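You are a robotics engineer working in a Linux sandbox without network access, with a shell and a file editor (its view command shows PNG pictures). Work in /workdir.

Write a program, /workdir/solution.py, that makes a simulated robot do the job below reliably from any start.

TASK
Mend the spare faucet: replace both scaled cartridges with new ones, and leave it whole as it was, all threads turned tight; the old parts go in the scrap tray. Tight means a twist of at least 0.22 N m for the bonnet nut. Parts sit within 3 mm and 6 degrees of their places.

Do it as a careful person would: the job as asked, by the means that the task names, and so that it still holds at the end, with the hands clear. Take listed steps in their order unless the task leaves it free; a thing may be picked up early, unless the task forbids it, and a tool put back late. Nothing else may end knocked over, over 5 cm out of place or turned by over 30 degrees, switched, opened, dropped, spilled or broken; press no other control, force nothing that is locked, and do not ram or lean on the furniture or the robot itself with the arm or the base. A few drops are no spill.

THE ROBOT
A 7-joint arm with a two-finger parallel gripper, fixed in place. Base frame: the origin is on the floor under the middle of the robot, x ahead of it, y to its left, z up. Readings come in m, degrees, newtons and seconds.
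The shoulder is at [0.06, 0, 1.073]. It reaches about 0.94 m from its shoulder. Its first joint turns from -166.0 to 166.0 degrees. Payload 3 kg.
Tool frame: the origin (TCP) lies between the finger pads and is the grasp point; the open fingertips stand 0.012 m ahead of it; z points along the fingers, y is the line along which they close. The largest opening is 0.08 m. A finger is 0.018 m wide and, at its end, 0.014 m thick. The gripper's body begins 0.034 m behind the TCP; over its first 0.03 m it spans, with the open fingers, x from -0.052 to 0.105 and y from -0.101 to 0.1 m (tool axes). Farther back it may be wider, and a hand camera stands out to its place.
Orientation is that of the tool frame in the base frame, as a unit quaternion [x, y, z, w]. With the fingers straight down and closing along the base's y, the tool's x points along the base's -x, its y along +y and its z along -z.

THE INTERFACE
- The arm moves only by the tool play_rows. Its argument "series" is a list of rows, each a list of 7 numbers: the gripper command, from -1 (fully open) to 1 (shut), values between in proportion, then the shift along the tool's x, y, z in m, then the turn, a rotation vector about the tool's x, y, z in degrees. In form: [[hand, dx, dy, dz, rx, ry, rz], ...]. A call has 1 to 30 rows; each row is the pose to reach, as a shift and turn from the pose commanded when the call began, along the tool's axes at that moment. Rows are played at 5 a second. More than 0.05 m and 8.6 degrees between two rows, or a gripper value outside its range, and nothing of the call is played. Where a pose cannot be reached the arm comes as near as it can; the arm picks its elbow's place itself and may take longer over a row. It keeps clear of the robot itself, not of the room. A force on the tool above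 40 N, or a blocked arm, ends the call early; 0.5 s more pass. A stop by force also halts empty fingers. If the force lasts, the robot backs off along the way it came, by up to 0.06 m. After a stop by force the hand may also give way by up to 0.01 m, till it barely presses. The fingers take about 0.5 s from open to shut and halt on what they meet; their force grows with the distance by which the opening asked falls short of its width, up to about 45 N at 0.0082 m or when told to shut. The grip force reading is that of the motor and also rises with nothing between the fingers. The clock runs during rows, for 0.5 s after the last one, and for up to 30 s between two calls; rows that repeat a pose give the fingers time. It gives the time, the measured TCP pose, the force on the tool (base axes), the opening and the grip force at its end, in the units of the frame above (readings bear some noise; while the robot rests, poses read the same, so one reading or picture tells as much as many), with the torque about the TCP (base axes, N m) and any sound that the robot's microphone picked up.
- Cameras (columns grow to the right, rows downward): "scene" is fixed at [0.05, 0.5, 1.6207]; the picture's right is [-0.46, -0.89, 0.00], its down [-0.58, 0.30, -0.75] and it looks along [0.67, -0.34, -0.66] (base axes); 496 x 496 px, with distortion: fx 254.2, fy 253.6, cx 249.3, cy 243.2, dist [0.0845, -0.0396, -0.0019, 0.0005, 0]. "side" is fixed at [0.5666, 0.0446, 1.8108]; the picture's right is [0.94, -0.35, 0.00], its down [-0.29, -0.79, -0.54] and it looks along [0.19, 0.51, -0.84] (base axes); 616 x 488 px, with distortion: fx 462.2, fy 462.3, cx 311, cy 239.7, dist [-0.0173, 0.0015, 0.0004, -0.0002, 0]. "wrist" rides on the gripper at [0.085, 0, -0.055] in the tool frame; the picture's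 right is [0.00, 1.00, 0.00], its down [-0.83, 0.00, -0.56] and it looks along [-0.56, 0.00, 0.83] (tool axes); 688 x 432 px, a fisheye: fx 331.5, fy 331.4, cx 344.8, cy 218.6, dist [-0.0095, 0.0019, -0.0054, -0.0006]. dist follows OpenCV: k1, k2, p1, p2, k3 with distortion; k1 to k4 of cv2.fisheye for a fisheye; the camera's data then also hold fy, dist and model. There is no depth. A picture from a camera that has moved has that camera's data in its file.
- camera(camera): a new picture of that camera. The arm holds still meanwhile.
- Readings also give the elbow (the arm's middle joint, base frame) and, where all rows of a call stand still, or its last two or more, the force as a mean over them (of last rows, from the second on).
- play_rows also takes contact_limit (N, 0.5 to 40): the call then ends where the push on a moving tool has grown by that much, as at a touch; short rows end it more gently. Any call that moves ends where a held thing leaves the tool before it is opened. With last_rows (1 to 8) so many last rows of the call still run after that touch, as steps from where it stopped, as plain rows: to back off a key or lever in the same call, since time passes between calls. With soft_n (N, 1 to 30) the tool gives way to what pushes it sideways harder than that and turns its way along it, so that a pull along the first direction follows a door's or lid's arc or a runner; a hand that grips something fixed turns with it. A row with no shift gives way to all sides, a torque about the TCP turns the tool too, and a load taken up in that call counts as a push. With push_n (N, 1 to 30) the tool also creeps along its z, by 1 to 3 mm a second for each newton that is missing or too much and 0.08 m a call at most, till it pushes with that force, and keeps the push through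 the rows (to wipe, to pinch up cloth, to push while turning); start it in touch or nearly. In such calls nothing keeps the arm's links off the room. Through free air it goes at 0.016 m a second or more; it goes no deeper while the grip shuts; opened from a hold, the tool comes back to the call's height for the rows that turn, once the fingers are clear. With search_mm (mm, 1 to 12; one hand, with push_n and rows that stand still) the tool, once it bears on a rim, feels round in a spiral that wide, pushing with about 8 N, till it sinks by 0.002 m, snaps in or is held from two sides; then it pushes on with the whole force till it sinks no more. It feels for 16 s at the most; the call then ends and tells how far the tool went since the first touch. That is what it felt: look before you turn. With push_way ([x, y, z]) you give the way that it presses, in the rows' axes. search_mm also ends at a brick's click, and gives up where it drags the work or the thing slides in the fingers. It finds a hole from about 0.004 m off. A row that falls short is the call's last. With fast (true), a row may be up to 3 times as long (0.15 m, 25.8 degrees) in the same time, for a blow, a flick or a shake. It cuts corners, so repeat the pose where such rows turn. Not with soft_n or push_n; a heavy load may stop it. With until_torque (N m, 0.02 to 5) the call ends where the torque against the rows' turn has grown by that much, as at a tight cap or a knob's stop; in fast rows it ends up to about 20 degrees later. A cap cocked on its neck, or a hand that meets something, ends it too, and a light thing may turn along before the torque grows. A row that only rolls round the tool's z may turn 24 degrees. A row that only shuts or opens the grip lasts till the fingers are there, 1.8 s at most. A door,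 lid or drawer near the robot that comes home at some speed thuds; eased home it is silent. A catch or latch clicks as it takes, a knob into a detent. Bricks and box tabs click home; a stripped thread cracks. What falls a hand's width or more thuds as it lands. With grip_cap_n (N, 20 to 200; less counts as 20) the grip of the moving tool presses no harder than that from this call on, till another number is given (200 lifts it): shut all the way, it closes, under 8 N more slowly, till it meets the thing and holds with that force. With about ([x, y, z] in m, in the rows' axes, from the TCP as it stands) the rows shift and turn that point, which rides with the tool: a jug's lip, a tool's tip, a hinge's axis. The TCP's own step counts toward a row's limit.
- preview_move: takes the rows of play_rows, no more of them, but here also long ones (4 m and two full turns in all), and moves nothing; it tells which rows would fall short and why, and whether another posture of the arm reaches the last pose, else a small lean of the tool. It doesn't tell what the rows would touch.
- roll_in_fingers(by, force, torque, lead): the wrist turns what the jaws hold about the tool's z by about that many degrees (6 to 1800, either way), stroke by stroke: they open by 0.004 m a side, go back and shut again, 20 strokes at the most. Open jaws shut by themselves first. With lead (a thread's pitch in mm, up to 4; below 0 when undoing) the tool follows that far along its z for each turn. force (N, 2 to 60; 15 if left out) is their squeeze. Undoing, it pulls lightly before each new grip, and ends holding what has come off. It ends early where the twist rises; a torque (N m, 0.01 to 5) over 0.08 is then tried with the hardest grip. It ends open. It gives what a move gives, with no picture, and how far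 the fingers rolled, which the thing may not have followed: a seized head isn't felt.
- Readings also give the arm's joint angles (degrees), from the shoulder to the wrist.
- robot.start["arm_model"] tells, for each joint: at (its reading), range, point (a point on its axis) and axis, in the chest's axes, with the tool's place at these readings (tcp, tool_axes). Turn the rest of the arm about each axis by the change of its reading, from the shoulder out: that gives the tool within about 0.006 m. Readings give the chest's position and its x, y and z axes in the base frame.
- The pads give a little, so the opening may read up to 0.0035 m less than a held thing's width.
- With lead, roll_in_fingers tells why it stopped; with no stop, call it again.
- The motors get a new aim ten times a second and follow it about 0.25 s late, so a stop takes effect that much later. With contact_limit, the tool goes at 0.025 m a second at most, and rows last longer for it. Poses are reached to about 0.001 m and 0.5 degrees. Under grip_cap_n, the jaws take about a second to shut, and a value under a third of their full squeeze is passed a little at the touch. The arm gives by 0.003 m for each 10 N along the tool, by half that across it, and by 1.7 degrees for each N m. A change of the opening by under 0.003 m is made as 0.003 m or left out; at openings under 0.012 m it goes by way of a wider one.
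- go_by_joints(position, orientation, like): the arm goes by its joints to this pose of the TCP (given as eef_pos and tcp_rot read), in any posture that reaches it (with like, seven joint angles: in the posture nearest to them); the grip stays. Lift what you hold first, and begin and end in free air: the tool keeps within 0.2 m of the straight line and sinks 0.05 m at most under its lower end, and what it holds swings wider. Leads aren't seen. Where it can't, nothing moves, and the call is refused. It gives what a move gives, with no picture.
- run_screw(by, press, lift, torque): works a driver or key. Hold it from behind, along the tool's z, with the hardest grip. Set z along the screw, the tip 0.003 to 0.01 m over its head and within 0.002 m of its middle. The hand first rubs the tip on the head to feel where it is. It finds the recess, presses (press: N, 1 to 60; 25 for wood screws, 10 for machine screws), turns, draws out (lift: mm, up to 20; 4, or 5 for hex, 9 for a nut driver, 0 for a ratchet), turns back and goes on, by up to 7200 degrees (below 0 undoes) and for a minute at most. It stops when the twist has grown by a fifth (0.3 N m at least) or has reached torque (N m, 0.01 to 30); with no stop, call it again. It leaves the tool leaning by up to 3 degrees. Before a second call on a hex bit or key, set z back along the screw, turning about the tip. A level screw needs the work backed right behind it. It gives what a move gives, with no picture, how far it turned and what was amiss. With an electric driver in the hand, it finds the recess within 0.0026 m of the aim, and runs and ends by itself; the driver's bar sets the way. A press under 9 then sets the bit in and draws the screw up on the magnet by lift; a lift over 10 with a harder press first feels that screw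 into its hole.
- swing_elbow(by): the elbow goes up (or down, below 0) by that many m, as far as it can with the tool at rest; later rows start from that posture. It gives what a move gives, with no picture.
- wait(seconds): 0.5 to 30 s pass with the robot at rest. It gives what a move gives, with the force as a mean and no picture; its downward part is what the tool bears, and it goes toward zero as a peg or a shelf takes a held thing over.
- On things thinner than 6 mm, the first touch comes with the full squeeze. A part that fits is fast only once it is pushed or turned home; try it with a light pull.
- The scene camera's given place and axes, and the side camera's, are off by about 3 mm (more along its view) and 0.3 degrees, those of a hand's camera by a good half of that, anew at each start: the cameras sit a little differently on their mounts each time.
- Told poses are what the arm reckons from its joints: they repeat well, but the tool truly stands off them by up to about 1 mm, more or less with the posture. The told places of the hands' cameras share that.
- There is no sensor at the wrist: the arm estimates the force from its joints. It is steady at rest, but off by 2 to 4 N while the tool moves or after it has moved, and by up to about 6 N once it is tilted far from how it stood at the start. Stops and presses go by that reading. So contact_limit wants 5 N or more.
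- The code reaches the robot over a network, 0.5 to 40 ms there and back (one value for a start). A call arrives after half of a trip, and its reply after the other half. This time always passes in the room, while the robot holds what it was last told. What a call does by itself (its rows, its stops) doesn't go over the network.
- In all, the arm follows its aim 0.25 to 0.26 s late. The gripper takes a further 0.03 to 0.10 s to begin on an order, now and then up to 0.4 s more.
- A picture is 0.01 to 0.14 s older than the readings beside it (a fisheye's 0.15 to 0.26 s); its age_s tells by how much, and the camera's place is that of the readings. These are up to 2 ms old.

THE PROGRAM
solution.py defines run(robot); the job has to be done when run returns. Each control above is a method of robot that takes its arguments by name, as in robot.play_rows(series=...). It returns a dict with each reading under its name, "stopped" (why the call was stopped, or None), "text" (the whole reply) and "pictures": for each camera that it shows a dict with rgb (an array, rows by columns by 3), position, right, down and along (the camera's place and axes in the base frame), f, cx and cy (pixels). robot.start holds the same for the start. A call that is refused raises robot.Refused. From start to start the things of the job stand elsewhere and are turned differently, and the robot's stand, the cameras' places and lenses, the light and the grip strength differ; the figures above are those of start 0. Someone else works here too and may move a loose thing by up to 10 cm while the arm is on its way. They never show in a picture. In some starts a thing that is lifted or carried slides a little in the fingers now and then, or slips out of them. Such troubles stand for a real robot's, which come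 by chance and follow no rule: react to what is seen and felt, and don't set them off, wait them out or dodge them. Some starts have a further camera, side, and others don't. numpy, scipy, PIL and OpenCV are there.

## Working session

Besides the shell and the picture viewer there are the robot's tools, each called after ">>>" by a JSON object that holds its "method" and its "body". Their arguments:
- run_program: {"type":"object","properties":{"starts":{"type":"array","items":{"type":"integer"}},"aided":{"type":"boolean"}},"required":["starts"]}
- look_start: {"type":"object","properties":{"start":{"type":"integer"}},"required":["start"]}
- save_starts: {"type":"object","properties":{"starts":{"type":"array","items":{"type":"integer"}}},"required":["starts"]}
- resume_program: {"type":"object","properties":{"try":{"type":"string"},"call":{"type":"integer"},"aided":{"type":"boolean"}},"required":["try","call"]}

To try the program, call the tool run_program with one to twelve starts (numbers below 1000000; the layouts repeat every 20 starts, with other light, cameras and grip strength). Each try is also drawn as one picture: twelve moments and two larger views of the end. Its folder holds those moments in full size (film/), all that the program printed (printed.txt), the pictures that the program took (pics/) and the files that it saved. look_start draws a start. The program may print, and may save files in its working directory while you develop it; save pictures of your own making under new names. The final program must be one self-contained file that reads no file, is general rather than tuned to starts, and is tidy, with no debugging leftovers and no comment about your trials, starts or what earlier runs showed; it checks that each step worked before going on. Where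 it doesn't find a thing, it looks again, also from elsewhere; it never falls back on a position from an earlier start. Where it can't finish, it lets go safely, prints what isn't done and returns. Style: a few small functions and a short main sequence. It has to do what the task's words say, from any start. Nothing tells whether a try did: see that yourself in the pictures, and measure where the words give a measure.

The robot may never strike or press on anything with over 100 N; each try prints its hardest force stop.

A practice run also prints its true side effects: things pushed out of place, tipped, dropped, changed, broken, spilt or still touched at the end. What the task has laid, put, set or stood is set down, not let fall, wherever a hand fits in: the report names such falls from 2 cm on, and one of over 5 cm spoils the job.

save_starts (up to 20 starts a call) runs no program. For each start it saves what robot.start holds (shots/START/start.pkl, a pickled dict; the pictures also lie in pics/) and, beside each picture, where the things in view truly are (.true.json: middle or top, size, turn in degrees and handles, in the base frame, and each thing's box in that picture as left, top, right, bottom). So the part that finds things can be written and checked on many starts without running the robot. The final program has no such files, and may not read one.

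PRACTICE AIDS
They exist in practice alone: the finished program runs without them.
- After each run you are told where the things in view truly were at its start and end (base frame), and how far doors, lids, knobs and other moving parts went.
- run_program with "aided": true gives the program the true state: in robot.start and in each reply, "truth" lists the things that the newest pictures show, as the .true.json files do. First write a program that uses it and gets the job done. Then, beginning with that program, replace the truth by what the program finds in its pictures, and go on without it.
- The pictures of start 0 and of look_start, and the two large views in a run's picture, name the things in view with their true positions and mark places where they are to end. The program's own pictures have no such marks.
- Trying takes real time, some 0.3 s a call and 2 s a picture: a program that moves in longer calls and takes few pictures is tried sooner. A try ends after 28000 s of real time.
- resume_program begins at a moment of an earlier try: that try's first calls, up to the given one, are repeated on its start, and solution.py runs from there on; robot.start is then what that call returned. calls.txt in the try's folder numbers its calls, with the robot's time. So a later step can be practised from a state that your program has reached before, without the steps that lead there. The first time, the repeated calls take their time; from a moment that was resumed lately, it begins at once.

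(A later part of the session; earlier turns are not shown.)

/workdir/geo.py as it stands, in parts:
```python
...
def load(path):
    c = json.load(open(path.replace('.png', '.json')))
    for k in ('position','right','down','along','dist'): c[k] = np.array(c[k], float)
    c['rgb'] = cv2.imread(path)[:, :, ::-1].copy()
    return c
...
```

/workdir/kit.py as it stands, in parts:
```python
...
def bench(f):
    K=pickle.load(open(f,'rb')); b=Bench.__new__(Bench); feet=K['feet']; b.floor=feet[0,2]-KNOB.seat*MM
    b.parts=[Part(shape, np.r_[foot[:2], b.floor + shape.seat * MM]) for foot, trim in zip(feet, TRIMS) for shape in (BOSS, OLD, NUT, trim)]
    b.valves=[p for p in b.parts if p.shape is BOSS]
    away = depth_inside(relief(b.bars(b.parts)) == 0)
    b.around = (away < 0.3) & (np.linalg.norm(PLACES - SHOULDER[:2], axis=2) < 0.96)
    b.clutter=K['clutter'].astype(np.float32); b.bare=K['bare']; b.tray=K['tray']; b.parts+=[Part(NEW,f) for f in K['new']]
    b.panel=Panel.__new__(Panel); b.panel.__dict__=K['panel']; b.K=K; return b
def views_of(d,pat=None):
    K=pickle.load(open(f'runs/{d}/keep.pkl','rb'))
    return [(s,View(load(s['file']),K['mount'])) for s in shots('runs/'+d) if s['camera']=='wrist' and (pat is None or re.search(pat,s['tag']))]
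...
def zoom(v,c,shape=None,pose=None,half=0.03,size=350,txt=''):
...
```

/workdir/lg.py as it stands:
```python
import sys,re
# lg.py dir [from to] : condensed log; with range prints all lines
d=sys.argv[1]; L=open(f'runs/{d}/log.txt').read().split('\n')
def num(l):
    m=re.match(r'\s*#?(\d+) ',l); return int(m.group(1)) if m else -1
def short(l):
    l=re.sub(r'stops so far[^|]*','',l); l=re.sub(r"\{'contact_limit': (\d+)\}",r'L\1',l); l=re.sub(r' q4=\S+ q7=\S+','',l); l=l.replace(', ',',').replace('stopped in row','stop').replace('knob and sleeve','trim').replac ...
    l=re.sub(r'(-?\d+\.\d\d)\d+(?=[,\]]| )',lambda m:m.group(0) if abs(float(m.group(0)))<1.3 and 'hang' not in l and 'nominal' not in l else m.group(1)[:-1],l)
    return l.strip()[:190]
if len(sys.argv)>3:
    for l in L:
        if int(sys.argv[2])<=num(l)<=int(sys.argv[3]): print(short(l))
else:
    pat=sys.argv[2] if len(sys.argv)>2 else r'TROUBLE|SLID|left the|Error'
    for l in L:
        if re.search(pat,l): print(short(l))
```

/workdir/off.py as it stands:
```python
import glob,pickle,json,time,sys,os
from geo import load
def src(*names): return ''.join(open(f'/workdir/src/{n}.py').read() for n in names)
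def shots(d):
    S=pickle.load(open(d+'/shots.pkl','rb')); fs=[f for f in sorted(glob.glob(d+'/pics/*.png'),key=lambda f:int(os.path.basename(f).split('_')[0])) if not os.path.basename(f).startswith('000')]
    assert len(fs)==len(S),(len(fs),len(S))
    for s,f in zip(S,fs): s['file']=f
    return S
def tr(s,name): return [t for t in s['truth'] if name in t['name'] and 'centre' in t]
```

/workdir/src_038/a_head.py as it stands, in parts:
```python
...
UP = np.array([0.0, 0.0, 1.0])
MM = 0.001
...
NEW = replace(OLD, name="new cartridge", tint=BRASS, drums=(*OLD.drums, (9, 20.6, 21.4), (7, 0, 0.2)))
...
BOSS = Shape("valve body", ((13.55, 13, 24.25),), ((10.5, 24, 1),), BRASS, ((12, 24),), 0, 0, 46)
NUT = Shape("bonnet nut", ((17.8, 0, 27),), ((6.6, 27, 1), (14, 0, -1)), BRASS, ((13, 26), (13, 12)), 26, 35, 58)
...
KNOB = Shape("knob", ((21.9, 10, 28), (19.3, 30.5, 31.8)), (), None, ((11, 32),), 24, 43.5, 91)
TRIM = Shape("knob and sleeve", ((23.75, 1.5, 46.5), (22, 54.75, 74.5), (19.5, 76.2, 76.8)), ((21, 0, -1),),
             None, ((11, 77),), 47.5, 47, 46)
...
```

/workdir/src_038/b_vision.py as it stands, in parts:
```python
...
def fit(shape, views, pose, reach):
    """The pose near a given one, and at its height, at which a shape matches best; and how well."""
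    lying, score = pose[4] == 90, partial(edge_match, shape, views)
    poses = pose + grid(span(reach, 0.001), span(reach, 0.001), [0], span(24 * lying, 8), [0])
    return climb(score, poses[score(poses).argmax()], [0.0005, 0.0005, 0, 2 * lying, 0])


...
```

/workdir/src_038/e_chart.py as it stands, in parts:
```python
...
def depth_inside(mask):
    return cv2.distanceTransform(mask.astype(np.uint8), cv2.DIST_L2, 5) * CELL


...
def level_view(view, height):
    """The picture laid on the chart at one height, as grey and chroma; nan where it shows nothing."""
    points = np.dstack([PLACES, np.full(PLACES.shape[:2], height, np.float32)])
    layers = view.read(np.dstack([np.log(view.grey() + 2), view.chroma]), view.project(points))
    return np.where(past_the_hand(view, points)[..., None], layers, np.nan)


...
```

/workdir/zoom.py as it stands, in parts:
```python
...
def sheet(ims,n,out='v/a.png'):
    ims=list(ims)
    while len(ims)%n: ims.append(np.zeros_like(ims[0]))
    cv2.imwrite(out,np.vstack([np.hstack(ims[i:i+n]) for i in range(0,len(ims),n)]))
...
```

View /workdir/runs/038_start418/film.png

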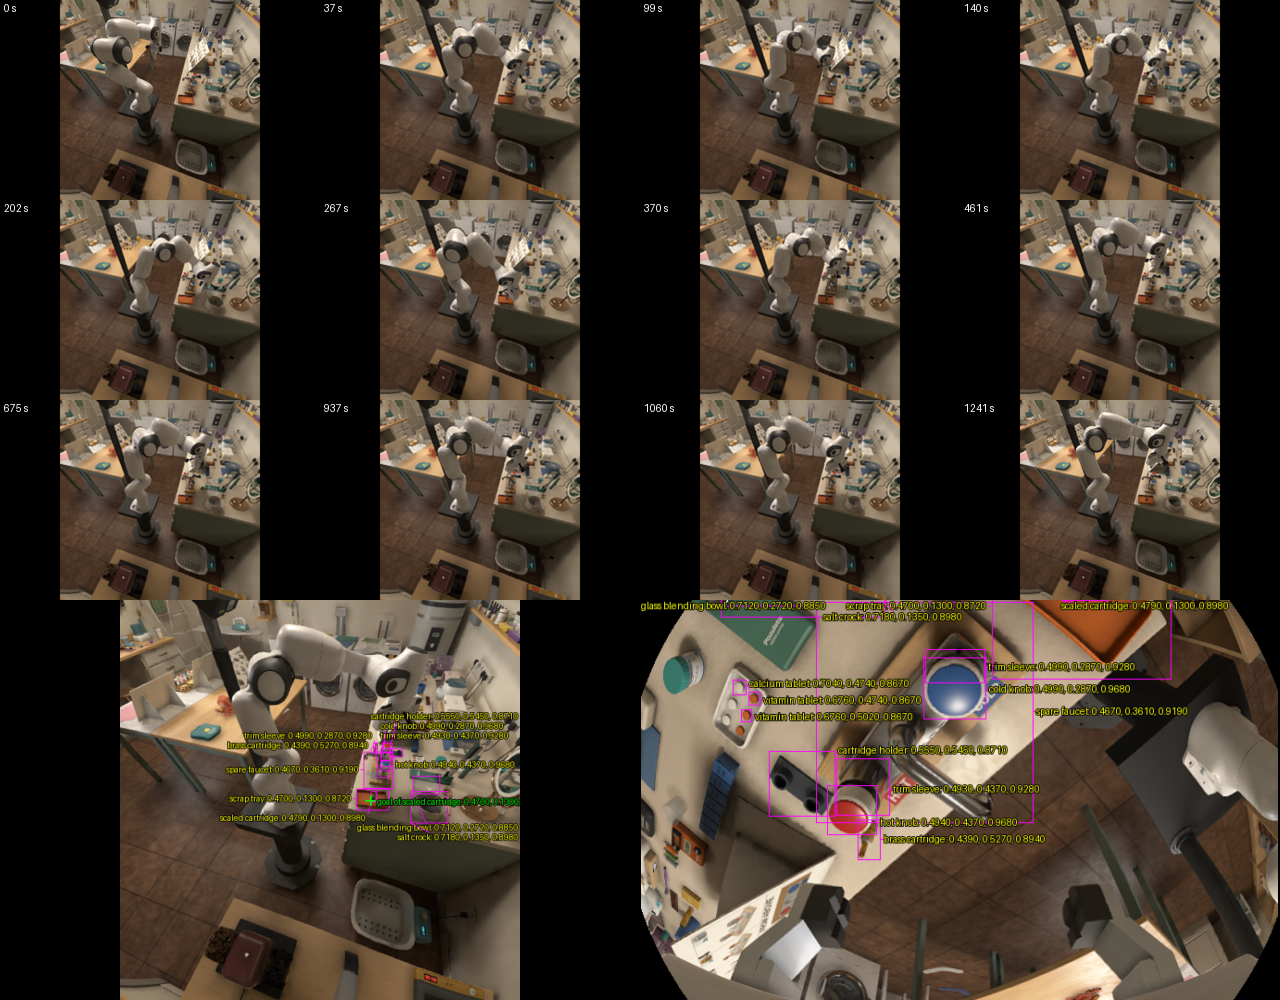

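```bash
cd /workdir; python3 lg.py 038_start418 252 264 | cut -c1-260; echo; python3 lg.py 038_start418 296 300 | cut -c1-200; echo; grep -n "40 N\|force" runs/038_start416/log.txt | head -3 | cut -c1-300; grep -E "^(168|184|192|256) " runs/038_start418/log.txt | cut -c200-600
```

```text
252 [534.0] offer bonnet nut n=2 L12 p=[0.499,0.4201,1.0154] yaw=109.3 lean=0.0 F=[1.9,-0.4,-1.9] Mz=0.13 w=0.0344 gf=36.2
253 [534.9] offer bonnet nut n=2 L12 p=[0.4993,0.4204,1.0141] yaw=108.8 lean=0.0 F=[1.2,-1.8,-2.1] Mz=0.11 w=0.0344 gf=36.1
254 [538.8] offer bonnet nut n=7 L6 p=[0.4995,0.4209,0.952] yaw=109.4 lean=0.5 F=[1.7,-1.4,-0.1] Mz=0.06 w=0.0344 gf=35.8 stop 6: TOUCH
255 [539.8] offer bonnet nut n=5 L6 p=[0.4995,0.4209,0.952] yaw=109.4 lean=0.3 F=[1.4,-1.0,-0.4] Mz=0.23 w=0.0344 gf=36.5 stop 2: TOUCH
#255 [540] gap [0.1221,0.3794,9.0]
256 [556.9] offer bonnet nut n=2 {'push_n': 7,'search_mm': 3} p=[0.4943,0.4211,0.9509] yaw=109.2 lean=0.8 F=[13.4,-5.0,4.4] Mz=0.08 w=0.0344 gf=35.8 the tool went since the first touch: [-0.
#256 [557] felt [-5.0,0.5794,7.9]
257 [558.0] offer bonnet nut n=3  p=[0.4878,0.4217,0.9846] yaw=109.0 lean=1.1 F=[0.8,-4.6,-19.4] Mz=0.17 w=0.0344 gf=35.7
258 [559.0] offer bonnet nut n=2  p=[0.4952,0.4238,1.0033] yaw=109.5 lean=0.4 F=[0.9,-1.4,-0.4] Mz=0.14 w=0.0344 gf=36.1
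#258 [559] TROUBLE offer bonnet nut the hand was held up on its way
#258 [559] spot bonnet nut [0.615,0.3325,0.8597,199.5,0.1128] room 5 t0
#258 [559] hazard 0.0312
259 [569.8] set bonnet nut n=22  p=[0.6146,0.3324,0.9778] yaw=-160.7 lean=0.3 F=[0.1,-1.1,-0.4] Mz=0.21 w=0.0344 gf=35.9
260 [572.1] set bonnet nut n=9  p=[0.615,0.3318,0.918] yaw=-160.2 lean=-0.1 F=[0.8,-1.3,-1.8] Mz=0.18 w=0.0344 gf=35.7
#261 [572] nominal [0.0,-0.0,11.8] 0.1
#261 [572] hang bonnet nut [3.1,-0.3,4.1,11.6] 0.5 0.3678
#261 [572] SLID
262 [573.7] set bonnet nut n=3 L12 p=[0.6111,0.3313,0.9064] yaw=-160.5 lean=11.6 F=[0.8,-1.3,-1.7] Mz=0.03 w=0.0344 gf=36.6
263 [575.6] set bonnet nut n=6 L5 p=[0.6112,0.3313,0.8914] yaw=-160.5 lean=12.1 F=[1.3,-1.3,-0.6] Mz=0.14 w=0.0344 gf=35.7 stop 5: TOUCH
264 [576.6] set bonnet nut n=5 L5 p=[0.6115,0.3315,0.8913] yaw=-160.7 lean=11.8 F=[0.7,-2.2,-1.5] Mz=0.35 w=0.0343 gf=36.3 stop 2: TOUCH
#264 [577] gap [0.2625,0.3352,2.9]

296 [646.1] grasp bonnet nut n=2 L12 p=[0.6138,0.3325,0.9073] yaw=-160.5 lean=0.1 F=[1.2,-0.7,0.6] Mz=0.16 w=0.048 gf=0.0
297 [648.2] grasp bonnet nut n=5 L8 p=[0.6141,0.3325,0.8854] yaw=-160.5 lean=0.1 F=[1.0,-0.7,-1.0] Mz=0.21 w=0.048 gf=0.1
298 [649.1] grasp bonnet nut n=1  p=[0.6141,0.3325,0.8853] yaw=-160.5 lean=0.1 F=[1.1,-0.7,-1.1] Mz=0.2 w=0.0344 gf=36.2
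299 [650.3] lift bonnet nut n=2 L35 p=[0.6138,0.3324,0.8975] yaw=-160.5 lean=0.1 F=[1.0,-1.0,-1.9] Mz=0.1 w=0.0344 gf=36.4
300 [651.3] lift bonnet nut n=3  p=[0.6137,0.3323,0.9168] yaw=-160.5 lean=0.2 F=[0.3,-1.0,-0.4] Mz=0.11 w=0.0 gf=24.4 stop 3: the held thing left the tool; the commanded pose is now the meas
#300 [651] TROUBLE lift bonnet nut the part slipped out of the fingers

384:330 [660.7] push n=2 {'contact_limit': 22} p=[0.5818, 0.3817, 0.9635] yaw=58.9 lean=-26.2 F=[-1.8, -1.0, 4.1] Mz=0.12 w=0.0079 gf=36.3 q4=122.5 q7=-34.8 stopped in row 1: the force on the tool passed its limit at 40 N (the readings are from after the stop); the commanded pose is now the measured
 touch: [0.0, 0.0, 0.0] | stopped in row 2: it sank and bears again, or is held from two sides; the commanded pose is now the measured one
st touch: [-0.0002, 0.0019, -0.0039] | stopped in row 2: it sank and bears again, or is held from two sides; the commanded pose is now the measured one
t touch: [-0.0049, 0.0003, 0.0]
st touch: [-0.0054, 0.0004, -0.0011]
```

```bash
cd /workdir; for n in 400 402; do python3 lg.py 038_start$n 'TROUBLE|#.* tray|spot scaled|found' | cut -c1-150; done; for d in runs/038_*; do python3 lg.py $(basename $d) '#.* tray ' | cut -c1-80 | tr '\n' ' '; echo; done
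```

```text
#109 [223] spot scaled [0.6375,0.235,0.8642,37.4,-0.2539] room 5 t0
#112 [239] tray [0.6408,0.2339,0.8642] 0.013 []
#112 [239] spot scaled [0.6375,0.235,0.8642,37.4,-0.2539] room 5 t0
#344 [682] spot scaled [0.6,0.2425,0.8642,151.1,-0.0201] room 4 t0
#346 [688] TROUBLE tray the scrap tray is not to be seen
#346 [688] spot scaled [0.7425,0.4,0.8602,150.9,-0.0201] room 5 t0
#377 [750] found scaled [0.7416,0.3996,0.8602,150.8,0.0,0.4288] [0.7418,0.3995,0.8594,0.0,0.0,0.4215] [0.762,0.393,0.8666,342.0,90.0,0.2314] [0.6507,0
#386 [787] spot scaled [0.6,0.25,0.8642,151.1,-0.057] room 5 t0
#388 [795] tray [0.6347,0.2438,0.8642] 0.0074 []
#388 [795] spot scaled [0.6,0.2425,0.8642,166.1,-0.057] room 5 t0
#113 [226] spot scaled [0.4725,0.28,0.8647,31.9,-0.1727] room 5 t0
#116 [242] tray [0.4844,0.2663,0.8647] 0.0136 []
#116 [242] spot scaled [0.4725,0.28,0.8647,31.9,-0.1727] room 5 t0
#330 [622] spot scaled [0.5025,0.2575,0.8647,125.9,-0.0049] room 4 t0
#332 [628] TROUBLE tray the scrap tray is not to be seen
#332 [628] spot scaled [0.375,0.37,0.8607,125.7,-0.0049] room 4 t0
#364 [680] found scaled [0.3744,0.3693,0.8607,126.1,0.0,0.5137] [0.3745,0.3693,0.8611,0.0,0.0,0.5036] [0.4825,0.2642,0.8705,298.5,90.0,0.225] [0.4643,
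#374 [720] spot scaled [0.4425,0.25,0.8647,56.1,-0.2499] room 5 t0
#376 [726] tray [0.4853,0.2642,0.8647] 0.0125 []
#376 [726] spot scaled [0.51,0.2575,0.8647,101.0,-0.2499] room 4 t0
#112 [239] tray [0.6408,0.2339,0.8642] 0.013 [] #346 [688] TROUBLE tray the scrap tray is not to be seen #388 [795] tray [0.6347,0.2438,0.8642] 0.0074 [] 
#116 [242] tray [0.4844,0.2663,0.8647] 0.0136 [] #332 [628] TROUBLE tray the scrap tray is not to be seen #376 [726] tray [0.4853,0.2642,0.8647] 0.0125 [] 
#117 [243] tray [0.5174,0.1533,0.864] 0.0137 [] #309 [618] tray [0.5192,0.1539,0.864] 0.0125 [] 
#113 [235] tray [0.581,0.2181,0.8637] 0.0137 [] #314 [630] tray [0.5855,0.2208,0.8637] 0.0117 [] 
#117 [249] tray [0.4413,0.2842,0.8636] 0.0131 [] #322 [636] tray [0.4526,0.2855,0.8636] 0.0081 [] 
#119 [252] tray [0.6006,0.239,0.8643] 0.0133 [] #347 [692] tray [0.6,0.2438,0.8643] 0.0117 [] 
#115 [248] tray [0.5737,0.2285,0.8642] 0.0126 [] #323 [662] tray [0.5675,0.2217,0.8642] 0.0116 [] 
#117 [244] tray [0.5192,0.119,0.864] 0.0134 [] #324 [630] tray [0.5151,0.1165,0.864] 0.0118 [] 
#114 [239] tray [0.5732,0.2346,0.864] 0.0136 [] #305 [608] tray [0.5734,0.2307,0.864] 0.0119 [] 
#115 [245] tray [0.616,0.2268,0.8639] 0.0133 [] #305 [622] tray [0.6271,0.2243,0.8639] 0.0116 [] 
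#119 [257] tray [0.4735,0.1242,0.8637] 0.0131 [] 
#114 [245] tray [0.4785,0.2627,0.863] 0.0133 [] #313 [620] tray [0.4768,0.2591,0.863] 0.012 [] 
```

```bash
cd /workdir; python3 lg.py 038_start416 318 340 | cut -c1-200; cat > t40.py <<'EOF'
from kit import *
ims=[]
for a in sys.argv[1:]:
    d,c=a.split(':')
    for s,v in views_of(d):
        if s['call']==int(c): ims.append(cv2.putText(np.ascontiguousarray(v.rgb[:,:,::-1]),a,(3,14),0,.5,(0,255,255),1))
sheet(ims,2)
EOF
python3 t40.py 038_start400:346 038_start402:332 038_start400:388 038_start412:322
```

```text
318 [634.6] grasp new n=2 L12 p=[0.4678,0.6785,0.9481] yaw=58.9 lean=-24.8 F=[-0.8,-2.5,2.9] Mz=0.17 w=0.0209 gf=0.1
319 [637.0] grasp new n=5 L8 p=[0.4673,0.678,0.9165] yaw=59.4 lean=-24.8 F=[-1.3,0.6,4.0] Mz=-0.05 w=0.0209 gf=0.1
320 [638.0] grasp new n=1  p=[0.4672,0.6781,0.9177] yaw=59.4 lean=-25.4 F=[-0.2,1.2,6.4] Mz=0.15 w=0.0079 gf=36.1
321 [639.2] lift new n=2 L35 p=[0.4673,0.6773,0.9295] yaw=59.4 lean=-25.2 F=[0.2,1.6,-0.1] Mz=0.01 w=0.0079 gf=36.6
322 [640.3] lift new n=3  p=[0.4679,0.6786,0.9488] yaw=59.4 lean=-25.2 F=[-0.6,-1.0,0.2] Mz=-0.04 w=0.0079 gf=36.3
#323 [640] nominal [9.7,-0.0,21.3] -25.3
#323 [640] hang new [1.6,0.3,-1.0,2.0] 0.4 0.4384
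324 [646.6] offer new n=22  p=[0.5295,0.5171,1.0536] yaw=59.0 lean=-25.3 F=[0.8,2.6,3.2] Mz=0.07 w=0.0079 gf=35.5
325 [650.9] offer new n=19  p=[0.5833,0.3829,1.0164] yaw=59.1 lean=-25.4 F=[-0.4,1.2,3.5] Mz=0.1 w=0.0079 gf=35.4
#326 [651] nominal [9.7,-0.0,21.3] -25.3
#326 [651] hang new [-4.8,0.3,1.1,-1.8] 0.4 0.3806
#326 [651] see valve body [0.5817,0.3826,0.906,0.0,0.0] moved [-0.875,-0.5] match 0.6816
327 [652.6] offer new n=2 L12 p=[0.5819,0.3823,1.0043] yaw=59.0 lean=-25.4 F=[-1.3,0.0,3.4] Mz=0.05 w=0.0079 gf=35.5
328 [654.9] offer new n=6 L8 p=[0.581,0.3821,0.9816] yaw=59.0 lean=-25.6 F=[1.3,0.8,6.1] Mz=0.13 w=0.0079 gf=36.0 stop 5: TOUCH
#328 [655] gap [-0.5335,-0.2101,17.9]
329 [659.8] push n=22 L22 p=[0.582,0.3821,0.9668] yaw=58.9 lean=-26.0 F=[-3.6,-1.3,21.7] Mz=-0.02 w=0.0079 gf=36.2
330 [660.7] push n=2 L22 p=[0.5818,0.3817,0.9635] yaw=58.9 lean=-26.2 F=[-1.8,-1.0,4.1] Mz=0.12 w=0.0079 gf=36.3 stop 1: the force on the tool passed its limit at 40 N (the readings are from
331 [661.6] push n=1  p=[0.5818,0.3818,0.9634] yaw=58.9 lean=-26.2 F=[0.2,1.2,3.9] Mz=0.1 w=0.0209 gf=0.1
332 [663.0] push n=4  p=[0.5819,0.3821,1.0025] yaw=58.9 lean=-26.2 F=[-0.9,-0.2,3.3] Mz=0.08 w=0.0209 gf=0.0
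333 [664.8] push n=5  p=[0.5824,0.3822,1.0022] yaw=58.8 lean=0.0 F=[-1.4,0.7,1.3] Mz=-0.12 w=0.0209 gf=0.1
334 [665.7] push n=1  p=[0.5824,0.3822,1.0021] yaw=58.8 lean=0.0 F=[-1.8,0.7,1.3] Mz=-0.12 w=0.0 gf=27.7
335 [666.6] push n=2 L12 p=[0.5812,0.3834,0.9983] yaw=58.8 lean=0.0 F=[0.2,0.3,1.1] Mz=0.0 w=0.0 gf=28.4
336 [667.6] push n=2 L12 p=[0.5821,0.3825,0.9984] yaw=58.8 lean=0.0 F=[-1.0,0.4,1.1] Mz=0.01 w=0.0 gf=27.8
337 [668.9] push n=3 L6 p=[0.5823,0.3827,0.9869] yaw=58.8 lean=0.0 F=[0.4,-0.1,3.3] Mz=0.09 w=0.0 gf=27.8 stop 2: TOUCH
338 [672.9] push n=22 L30 p=[0.5817,0.3833,0.9865] yaw=58.9 lean=-0.3 F=[0.2,0.0,5.6] Mz=0.0 w=0.0 gf=28.0 stop 17: TOUCH
339 [673.8] push n=2  p=[0.5806,0.383,1.0015] yaw=58.9 lean=0.3 F=[-0.4,0.9,1.9] Mz=-0.08 w=0.0 gf=28.0
#339 [674] top new 0.0005
#339 [674] grip bonnet nut [0.4575,0.295,0.886,132.6,0.0] 4 part [0.4575,0.295,0.86,132.6,0.0]
340 [675.5] grasp bonnet nut n=1  p=[0.5806,0.3831,1.0017] yaw=58.9 lean=0.3 F=[-0.3,0.6,2.0] Mz=-0.08 w=0.0479 gf=0.0
```

View /workdir/v/a.png

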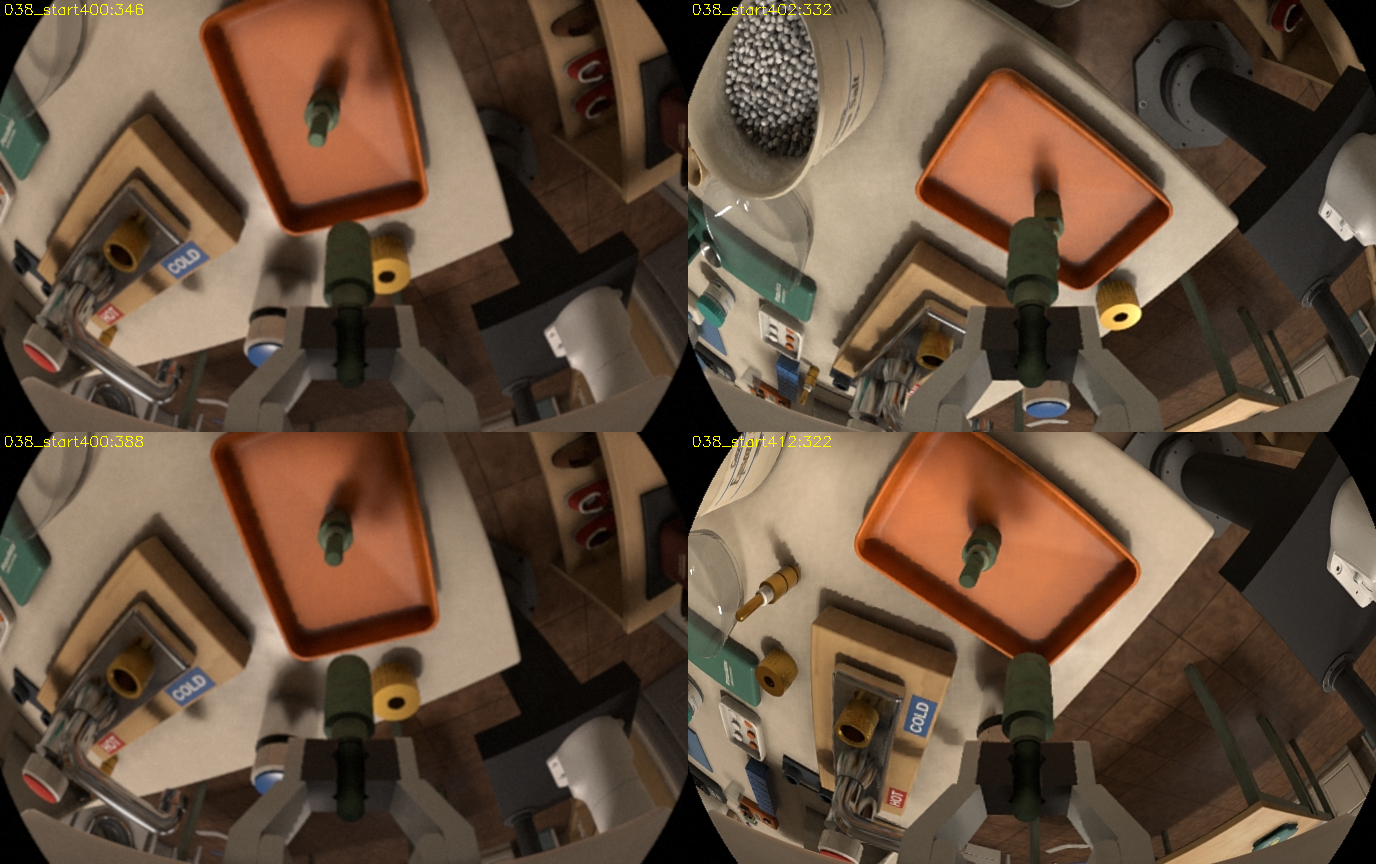

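```bash
cd /workdir; cat moved.py; cat > t41.py <<'EOF'
from kit import *
import glob
ims=[]
for d in sorted(glob.glob('runs/038_*')):
    d=d[5:]; b=bench(f'runs/{d}/keep.pkl'); core=depth_inside(b.tray)>0.02; out=[]
    for s,v in views_of(d,'tray'):
        L=level_view(v,b.floor+0.012)[core]; L=L[np.isfinite(L[:,0])]
        out.append(str(np.round(np.percentile(L[:,1:],[10,50,90],0).T,2).tolist()))
    print(d[-3:],*out[:2])
EOF
python3 t41.py
```

```text
import pickle,glob,numpy as np,os,sys
from scipy.spatial.transform import Rotation as R
for d in sorted(sum([glob.glob(f'/workdir/runs/{p}*') for p in sys.argv[1:]],[])):
    if not os.path.exists(d+'/shots.pkl'): continue
    S=pickle.load(open(d+'/shots.pkl','rb')); seen={}; out=[]; prev=np.zeros(3)
    for s in S:
        for t in s['truth']:
            if 'centre' not in t or 'moves' in t: continue
            c=np.array(t['centre']); L=seen.setdefault(t['name'],[])
            n=2 if any(k in t['name'] for k in('cartridge','sleeve','nut')) and 'holder' not in t['name'] else 9 if 'tablet' in t['name'] or 'cell' in t['name'] or 'batter' in t['name'] else 1
            if any(np.linalg.norm(c-p)<0.006 for p in L): continue
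            if len(L)>=n and np.linalg.norm(c-s['at'])>0.045 and np.linalg.norm((c-prev)[:2])>0.04: out.append(f"{s['call']}:{t['name']}{c.tolist()} d={min(np.linalg.norm(c-p) for p in L):.3f}")
            L.append(c)
        prev=np.array(s['at'])
    if out: print(os.path.basename(d),out[:4])
400 [[0.66, 0.68, 0.78], [-0.99, -0.78, -0.69]] [[0.48, 0.53, 0.58], [-0.47, -0.41, -0.35]]
402 [[0.64, 0.66, 0.74], [-1.01, -0.8, -0.71]] [[0.4, 0.46, 0.49], [-0.42, -0.34, -0.31]]
409 [[0.63, 0.66, 0.69], [-0.65, -0.57, -0.5]] [[0.62, 0.68, 0.78], [-0.86, -0.67, -0.54]]
411 [[0.6, 0.63, 0.67], [-0.69, -0.6, -0.52]] [[0.59, 0.64, 0.74], [-0.78, -0.62, -0.49]]
412 [[0.62, 0.65, 0.74], [-0.91, -0.76, -0.66]] [[0.47, 0.52, 0.64], [-0.6, -0.46, -0.4]]
413 [[0.65, 0.67, 0.72], [-0.85, -0.76, -0.67]] [[0.52, 0.57, 0.65], [-0.58, -0.5, -0.43]]
414 [[0.55, 0.59, 0.63], [-0.61, -0.54, -0.47]] [[-0.01, 0.7, 0.76], [-1.02, -0.9, -0.37]]
415 [[0.73, 0.75, 0.79], [-0.97, -0.84, -0.75]] [[-0.09, 0.77, 0.8], [-1.02, -0.94, -0.25]]
416 [[0.61, 0.63, 0.67], [-0.73, -0.65, -0.56]] [[0.05, 0.7, 0.75], [-0.96, -0.89, -0.4]]
417 [[0.57, 0.6, 0.64], [-0.69, -0.61, -0.51]] [[0.63, 0.66, 0.71], [-0.85, -0.78, -0.62]]
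418 [[0.62, 0.64, 0.72], [-0.94, -0.77, -0.67]]
419 [[0.68, 0.71, 0.79], [-0.92, -0.76, -0.65]] [[0.04, 0.72, 0.77], [-0.9, -0.82, -0.38]]
```

```bash
cd /workdir; cat > t42.py <<'EOF'
# bias of close-up fits, in tool x / y, from aided runs
from kit import *
import glob,collections
R=collections.defaultdict(list)
for d in sorted(glob.glob('runs/03[467]_*')):
    d=d[5:]
    try: SV=views_of(d,'grasp|offer')
    except Exception as e: continue
    fl=pickle.load(open(f'runs/{d}/keep.pkl','rb'))['feet'][0,2]-KNOB.seat*MM
    for s,v in SV:
        ax=Rotation.from_quat(s['rot']).as_matrix()
        if ax[2,2]>-0.99: continue
        key={'grasp bonnet nut':('bonnet',NUT),'grasp new cartridge':('brass',NEW),'offer hot knob and sleeve':('bonnet',NUT),'offer cold knob and sleeve':('bonnet',NUT),'grasp hot knob and sleeve':('sleeve',TRIM),'grasp cold knob and sleeve':('sleeve',TRIM),'offer bonnet nut':('brass',BOSS),'grasp scaled cartridge':('scaled',BOSS)}.get(s['tag'])
        if not key: continue
        T=[t for t in s['truth'] if 'centre' in t and key[0] in t['name']]
        if not T: continue
        t=min(T,key=lambda t:np.linalg.norm((np.array(t['centre'])-s['at'])[:2]))
        if t['tilt']>1 or np.linalg.norm((np.array(t['centre'])-s['at'])[:2])>0.01: continue
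        h={NUT:.0135,TRIM:.022}.get(key[1],.0342); z=t['centre'][2]-h
        lv=fl+np.array([0,.006,.046,.058]); k=np.abs(lv-z).argmin()
        if abs(lv[k]-z)>0.002 or k==1: continue
        pose,m=fit(key[1],[v],np.r_[t['centre'][:2],lv[k],0,0],0.003)
        e=(pose[:3]-t['centre'])*[1,1,0]@ax*1000
        R[s['tag'].replace('hot ','').replace('cold ',''),k].append([e[0],e[1],m,(lv[k]-z)*1000])
for k,r in R.items(): print(k,len(r),np.mean(r,0),np.std(r,0))
EOF
python3 t42.py
```

```text
('grasp knob and sleeve', np.int64(2)) 30 [ 0.148  0.181  0.693 -0.045] [0.592 0.643 0.048 0.356]
('grasp bonnet nut', np.int64(3)) 30 [-0.573  0.054  0.624  0.455] [0.534 0.709 0.053 0.356]
('grasp scaled cartridge', np.int64(2)) 30 [-0.019 -0.144  0.438  0.155] [0.566 0.771 0.081 0.356]
('grasp bonnet nut', np.int64(0)) 20 [-1.315  0.36   0.758  0.453] [0.619 0.757 0.109 0.337]
('grasp knob and sleeve', np.int64(0)) 19 [ 0.82   0.182  0.624 -0.049] [0.96  0.969 0.194 0.345]
('offer knob and sleeve', np.int64(3)) 29 [-0.425  0.095  0.636  0.508] [0.436 0.661 0.066 0.293]
('grasp new cartridge', np.int64(0)) 16 [0.025 0.286 0.587 0.267] [0.429 0.845 0.041 0.322]
('offer bonnet nut', np.int64(2)) 22 [0.24  0.475 0.451 0.102] [0.536 0.618 0.113 0.392]
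```

```bash
cd /workdir; python3 moved.py 02 030 031 032 033 034 035 036 2>&1 | cut -c1-260; for d in runs/038_*; do python3 lg.py $(basename $d) 'gap|felt|offer.*n=.*L12' | grep -E "gap|felt" | sed -E 's/.*(gap|felt) \[[^,]*,[^,]*,([^]]*)\]/\1\2/; s/gap//' | tr '\n' ' ' | cut -c1-200; echo; done; for d in runs/038_*; do python3 lg.py $(basename $d) '#.* see ' | grep -E "moved \[-?([3-9]|[1-9][0-9])\.|,-?([3-9]|[1-9][0-9])\.[0-9]*\] match" | cut -c1-120 | sed "s/^/$(basename $d | tail -c4) /" | head -4; done
```

```text
026_start18 ['298:scaled cartridge[0.473, 0.123, 0.898] d=0.033', '489:scaled cartridge[0.435, 0.107, 0.898] d=0.033']
029_start0 ['142:scaled cartridge[0.63, 0.234, 0.898] d=0.034', '151:trim sleeve[0.525, 0.602, 0.882] d=0.007', '151:brass cartridge[0.558, 0.533, 0.885] d=0.057', '151:hot knob[0.525, 0.604, 0.921] d=0.009']
029_start1 ['141:scaled cartridge[0.517, 0.152, 0.898] d=0.033']
029_start12 ['150:scaled cartridge[0.434, 0.287, 0.898] d=0.033']
029_start13 ['137:scaled cartridge[0.592, 0.234, 0.898] d=0.033']
029_start2 ['140:scaled cartridge[0.48, 0.272, 0.898] d=0.033']
030_start1 ['17:brass cartridge[0.461, 0.533, 0.894] d=0.141']
031_start100 ['133:scaled cartridge[0.639, 0.237, 0.898] d=0.033']
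031_start101 ['51:hot knob[0.662, 0.446, 0.877] d=0.123', '59:glass blending bowl[0.77, 0.266, 0.885] d=0.010']
031_start102 ['202:scaled cartridge[0.473, 0.273, 0.898] d=0.034', '340:scaled cartridge[0.442, 0.25, 0.898] d=0.032']
031_start112 ['147:scaled cartridge[0.443, 0.289, 0.898] d=0.033', '305:spare faucet[0.434, 0.497, 0.941] d=0.023', '305:brass cartridge[0.456, 0.577, 0.946] d=0.009', '305:trim sleeve[0.457, 0.575, 0.935] d=0.010']
034_start200 ['124:bonnet nut[0.511, 0.332, 0.873] d=0.032', '163:scaled cartridge[0.631, 0.235, 0.898] d=0.033']
034_start201 ['219:scaled cartridge[0.518, 0.152, 0.898] d=0.033', '357:scaled cartridge[0.555, 0.152, 0.898] d=0.034']
034_start203 ['215:scaled cartridge[0.466, 0.281, 0.898] d=0.034', '346:scaled cartridge[0.503, 0.273, 0.898] d=0.033']
034_start204 ['139:scaled cartridge[0.517, 0.228, 0.898] d=0.033', '435:scaled cartridge[0.562, 0.227, 0.898] d=0.033']
034_start205 ['163:scaled cartridge[0.48, 0.184, 0.898] d=0.033', '171:bonnet nut[0.428, 0.47, 0.884] d=0.062', '175:bonnet nut[0.445, 0.465, 0.878] d=0.019']
034_start206 ['157:scaled cartridge[0.549, 0.242, 0.898] d=0.033']
034_start207 ['218:scaled cartridge[0.622, 0.084, 0.898] d=0.033']
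034_start208 ['282:scaled cartridge[0.525, 0.267, 0.898] d=0.032', '409:scaled cartridge[0.487, 0.273, 0.898] d=0.033', '428:bonnet nut[0.639, 0.364, 0.873] d=0.054']
034_start209 ['156:brass cartridge[0.509, 0.511, 0.869] d=0.067', '160:scaled cartridge[0.518, 0.153, 0.898] d=0.033']
034_start210 ['155:scaled cartridge[0.652, 0.235, 0.898] d=0.032']
034_start212 ['246:scaled cartridge[0.436, 0.289, 0.898] d=0.032']
036_start205 ['149:scaled cartridge[0.473, 0.183, 0.898] d=0.033', '323:scaled cartridge[0.517, 0.154, 0.898] d=0.034', '354:bonnet nut[0.627, 0.38, 0.878] d=0.054']
036_start208 ['266:scaled cartridge[0.533, 0.274, 0.898] d=0.033', '387:scaled cartridge[0.495, 0.258, 0.898] d=0.033']
-0.2 -0.4 -0.2 0.0 -0.5 14.2 9.7 felt5.8 0.2 0.5 -0.4 0.1 -0.4 13.3 9.8 felt5.4 0.0 

0.1 0.1 -0.3 17.9 5.9 0.0 -0.3 -0.1 -0.4 -0.1 14.1 6.0 -0.2 

0.0 0.0 0.2 18.2 5.5 0.2 0.0 -0.4 -0.2 13.0 10.1 felt5.6 -0.2 

0.0 -0.4 0.0 0.2 11.4 5.6 0.0 -0.1 0.6 0.1 16.8 9.5 felt5.6 -0.1 

-0.1 1.1 -0.1 5.5 5.9 -0.2 0.0 -0.2 0.0 12.4 5.4 0.1 

-0.3 0.4 0.0 -0.3 -0.1 16.4 9.8 felt5.5 0.0 0.2 0.6 -0.2 16.9 9.8 felt5.8 0.3 

-0.1 0.0 0.0 0.1 16.0 4.6 0.0 -0.1 0.2 -0.1 17.6 5.1 -0.4 

0.1 0.3 -0.3 13.6 6.3 -0.2 -0.1 0.8 -0.3 13.0 6.0 -0.2 

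0.0 0.0 0.1 17.0 5.9 0.2 -0.2 0.2 0.0 17.9 5.7 -0.1 

-0.3 -0.4 0.0 16.3 5.5 -0.1 0.2 0.8 -0.1 12.5 5.6 -0.5 

-0.1 0.6 -0.2 17.2 8.9 felt8.9 9.1 felt9.1 12.8 felt8.6 9.2 felt9.0 3.4 7.4 felt7.4 9.0 felt7.9 2.9 5.6 0.1 

-0.5 1.0 -0.1 13.0 6.0 0.0 0.0 0.6 0.0 11.3 5.9 0.0 

402 #466 [902] see cold trim [0.3634,0.4255,0.8607,50.1,0.0] moved [-4.1,3.0] match 0.6012
409 #418 [812] see cold trim [0.417,0.2801,0.86,71.1,0.0] moved [-3.0,0.125] match 0.7118
411 #440 [865] see bonnet nut [0.6133,0.3669,0.9177,66.9,0.0] moved [-4.0,-0.5625] match 0.5681
418 #241 [517] see valve body [0.4998,0.4201,0.9057,0.0,0.0] moved [-6.6,1.3] match 0.5353
418 #340 [730] see valve body [0.4933,0.4364,0.9057,0.0,0.0] moved [-6.0,16.0] match 0.6101
418 #426 [878] see cold trim [0.4943,0.2812,0.9057,0.0,0.0] moved [-8.25,14.3] match 0.1564
418 #456 [939] see sleeve [0.4868,0.4069,0.9184,80.25,90.0] moved [1.5,14.3] match 0.1509
```

```bash
cd /workdir; cat > t43.py <<'EOF'
from kit import *
import glob
ims=[]
for d in ['034_start201','034_start204','034_start206','036_start208','034_start210']:
    fl=pickle.load(open(f'runs/{d}/keep.pkl','rb'))['feet'][0,2]-KNOB.seat*MM; seen=set()
    for s,v in views_of(d,'grasp bonnet'):
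        T=[t for t in s['truth'] if 'centre' in t and 'bonnet' in t['name']]
        t=min(T,key=lambda t:np.linalg.norm((np.array(t['centre'])-s['at'])[:2]))
        on=t['centre'][2]>fl+0.03
        if on in seen: continue
        seen.add(on); pose=np.r_[t['centre'][:2],fl+0.058*on,0,0]; pose,m=fit(NUT,[v],pose,0.003)
        ims.append(zoom(v,pose[:3]+0.014*UP,NUT,pose,half=.028,size=400,txt=f"{d} {m:.2f} {t['centre'][2]-fl:.4f}"))
print(t)
sheet(ims[::2]+ims[1::2],5)
EOF
python3 t43.py
```

```text
{'name': 'bonnet nut', 'centre': [0.706, 0.467, 0.873], 'size': [0.036, 0.036, 0.027], 'yaw': -33.0, 'tilt': 0, 'foot_top_z': [0.86, 0.887]}
```

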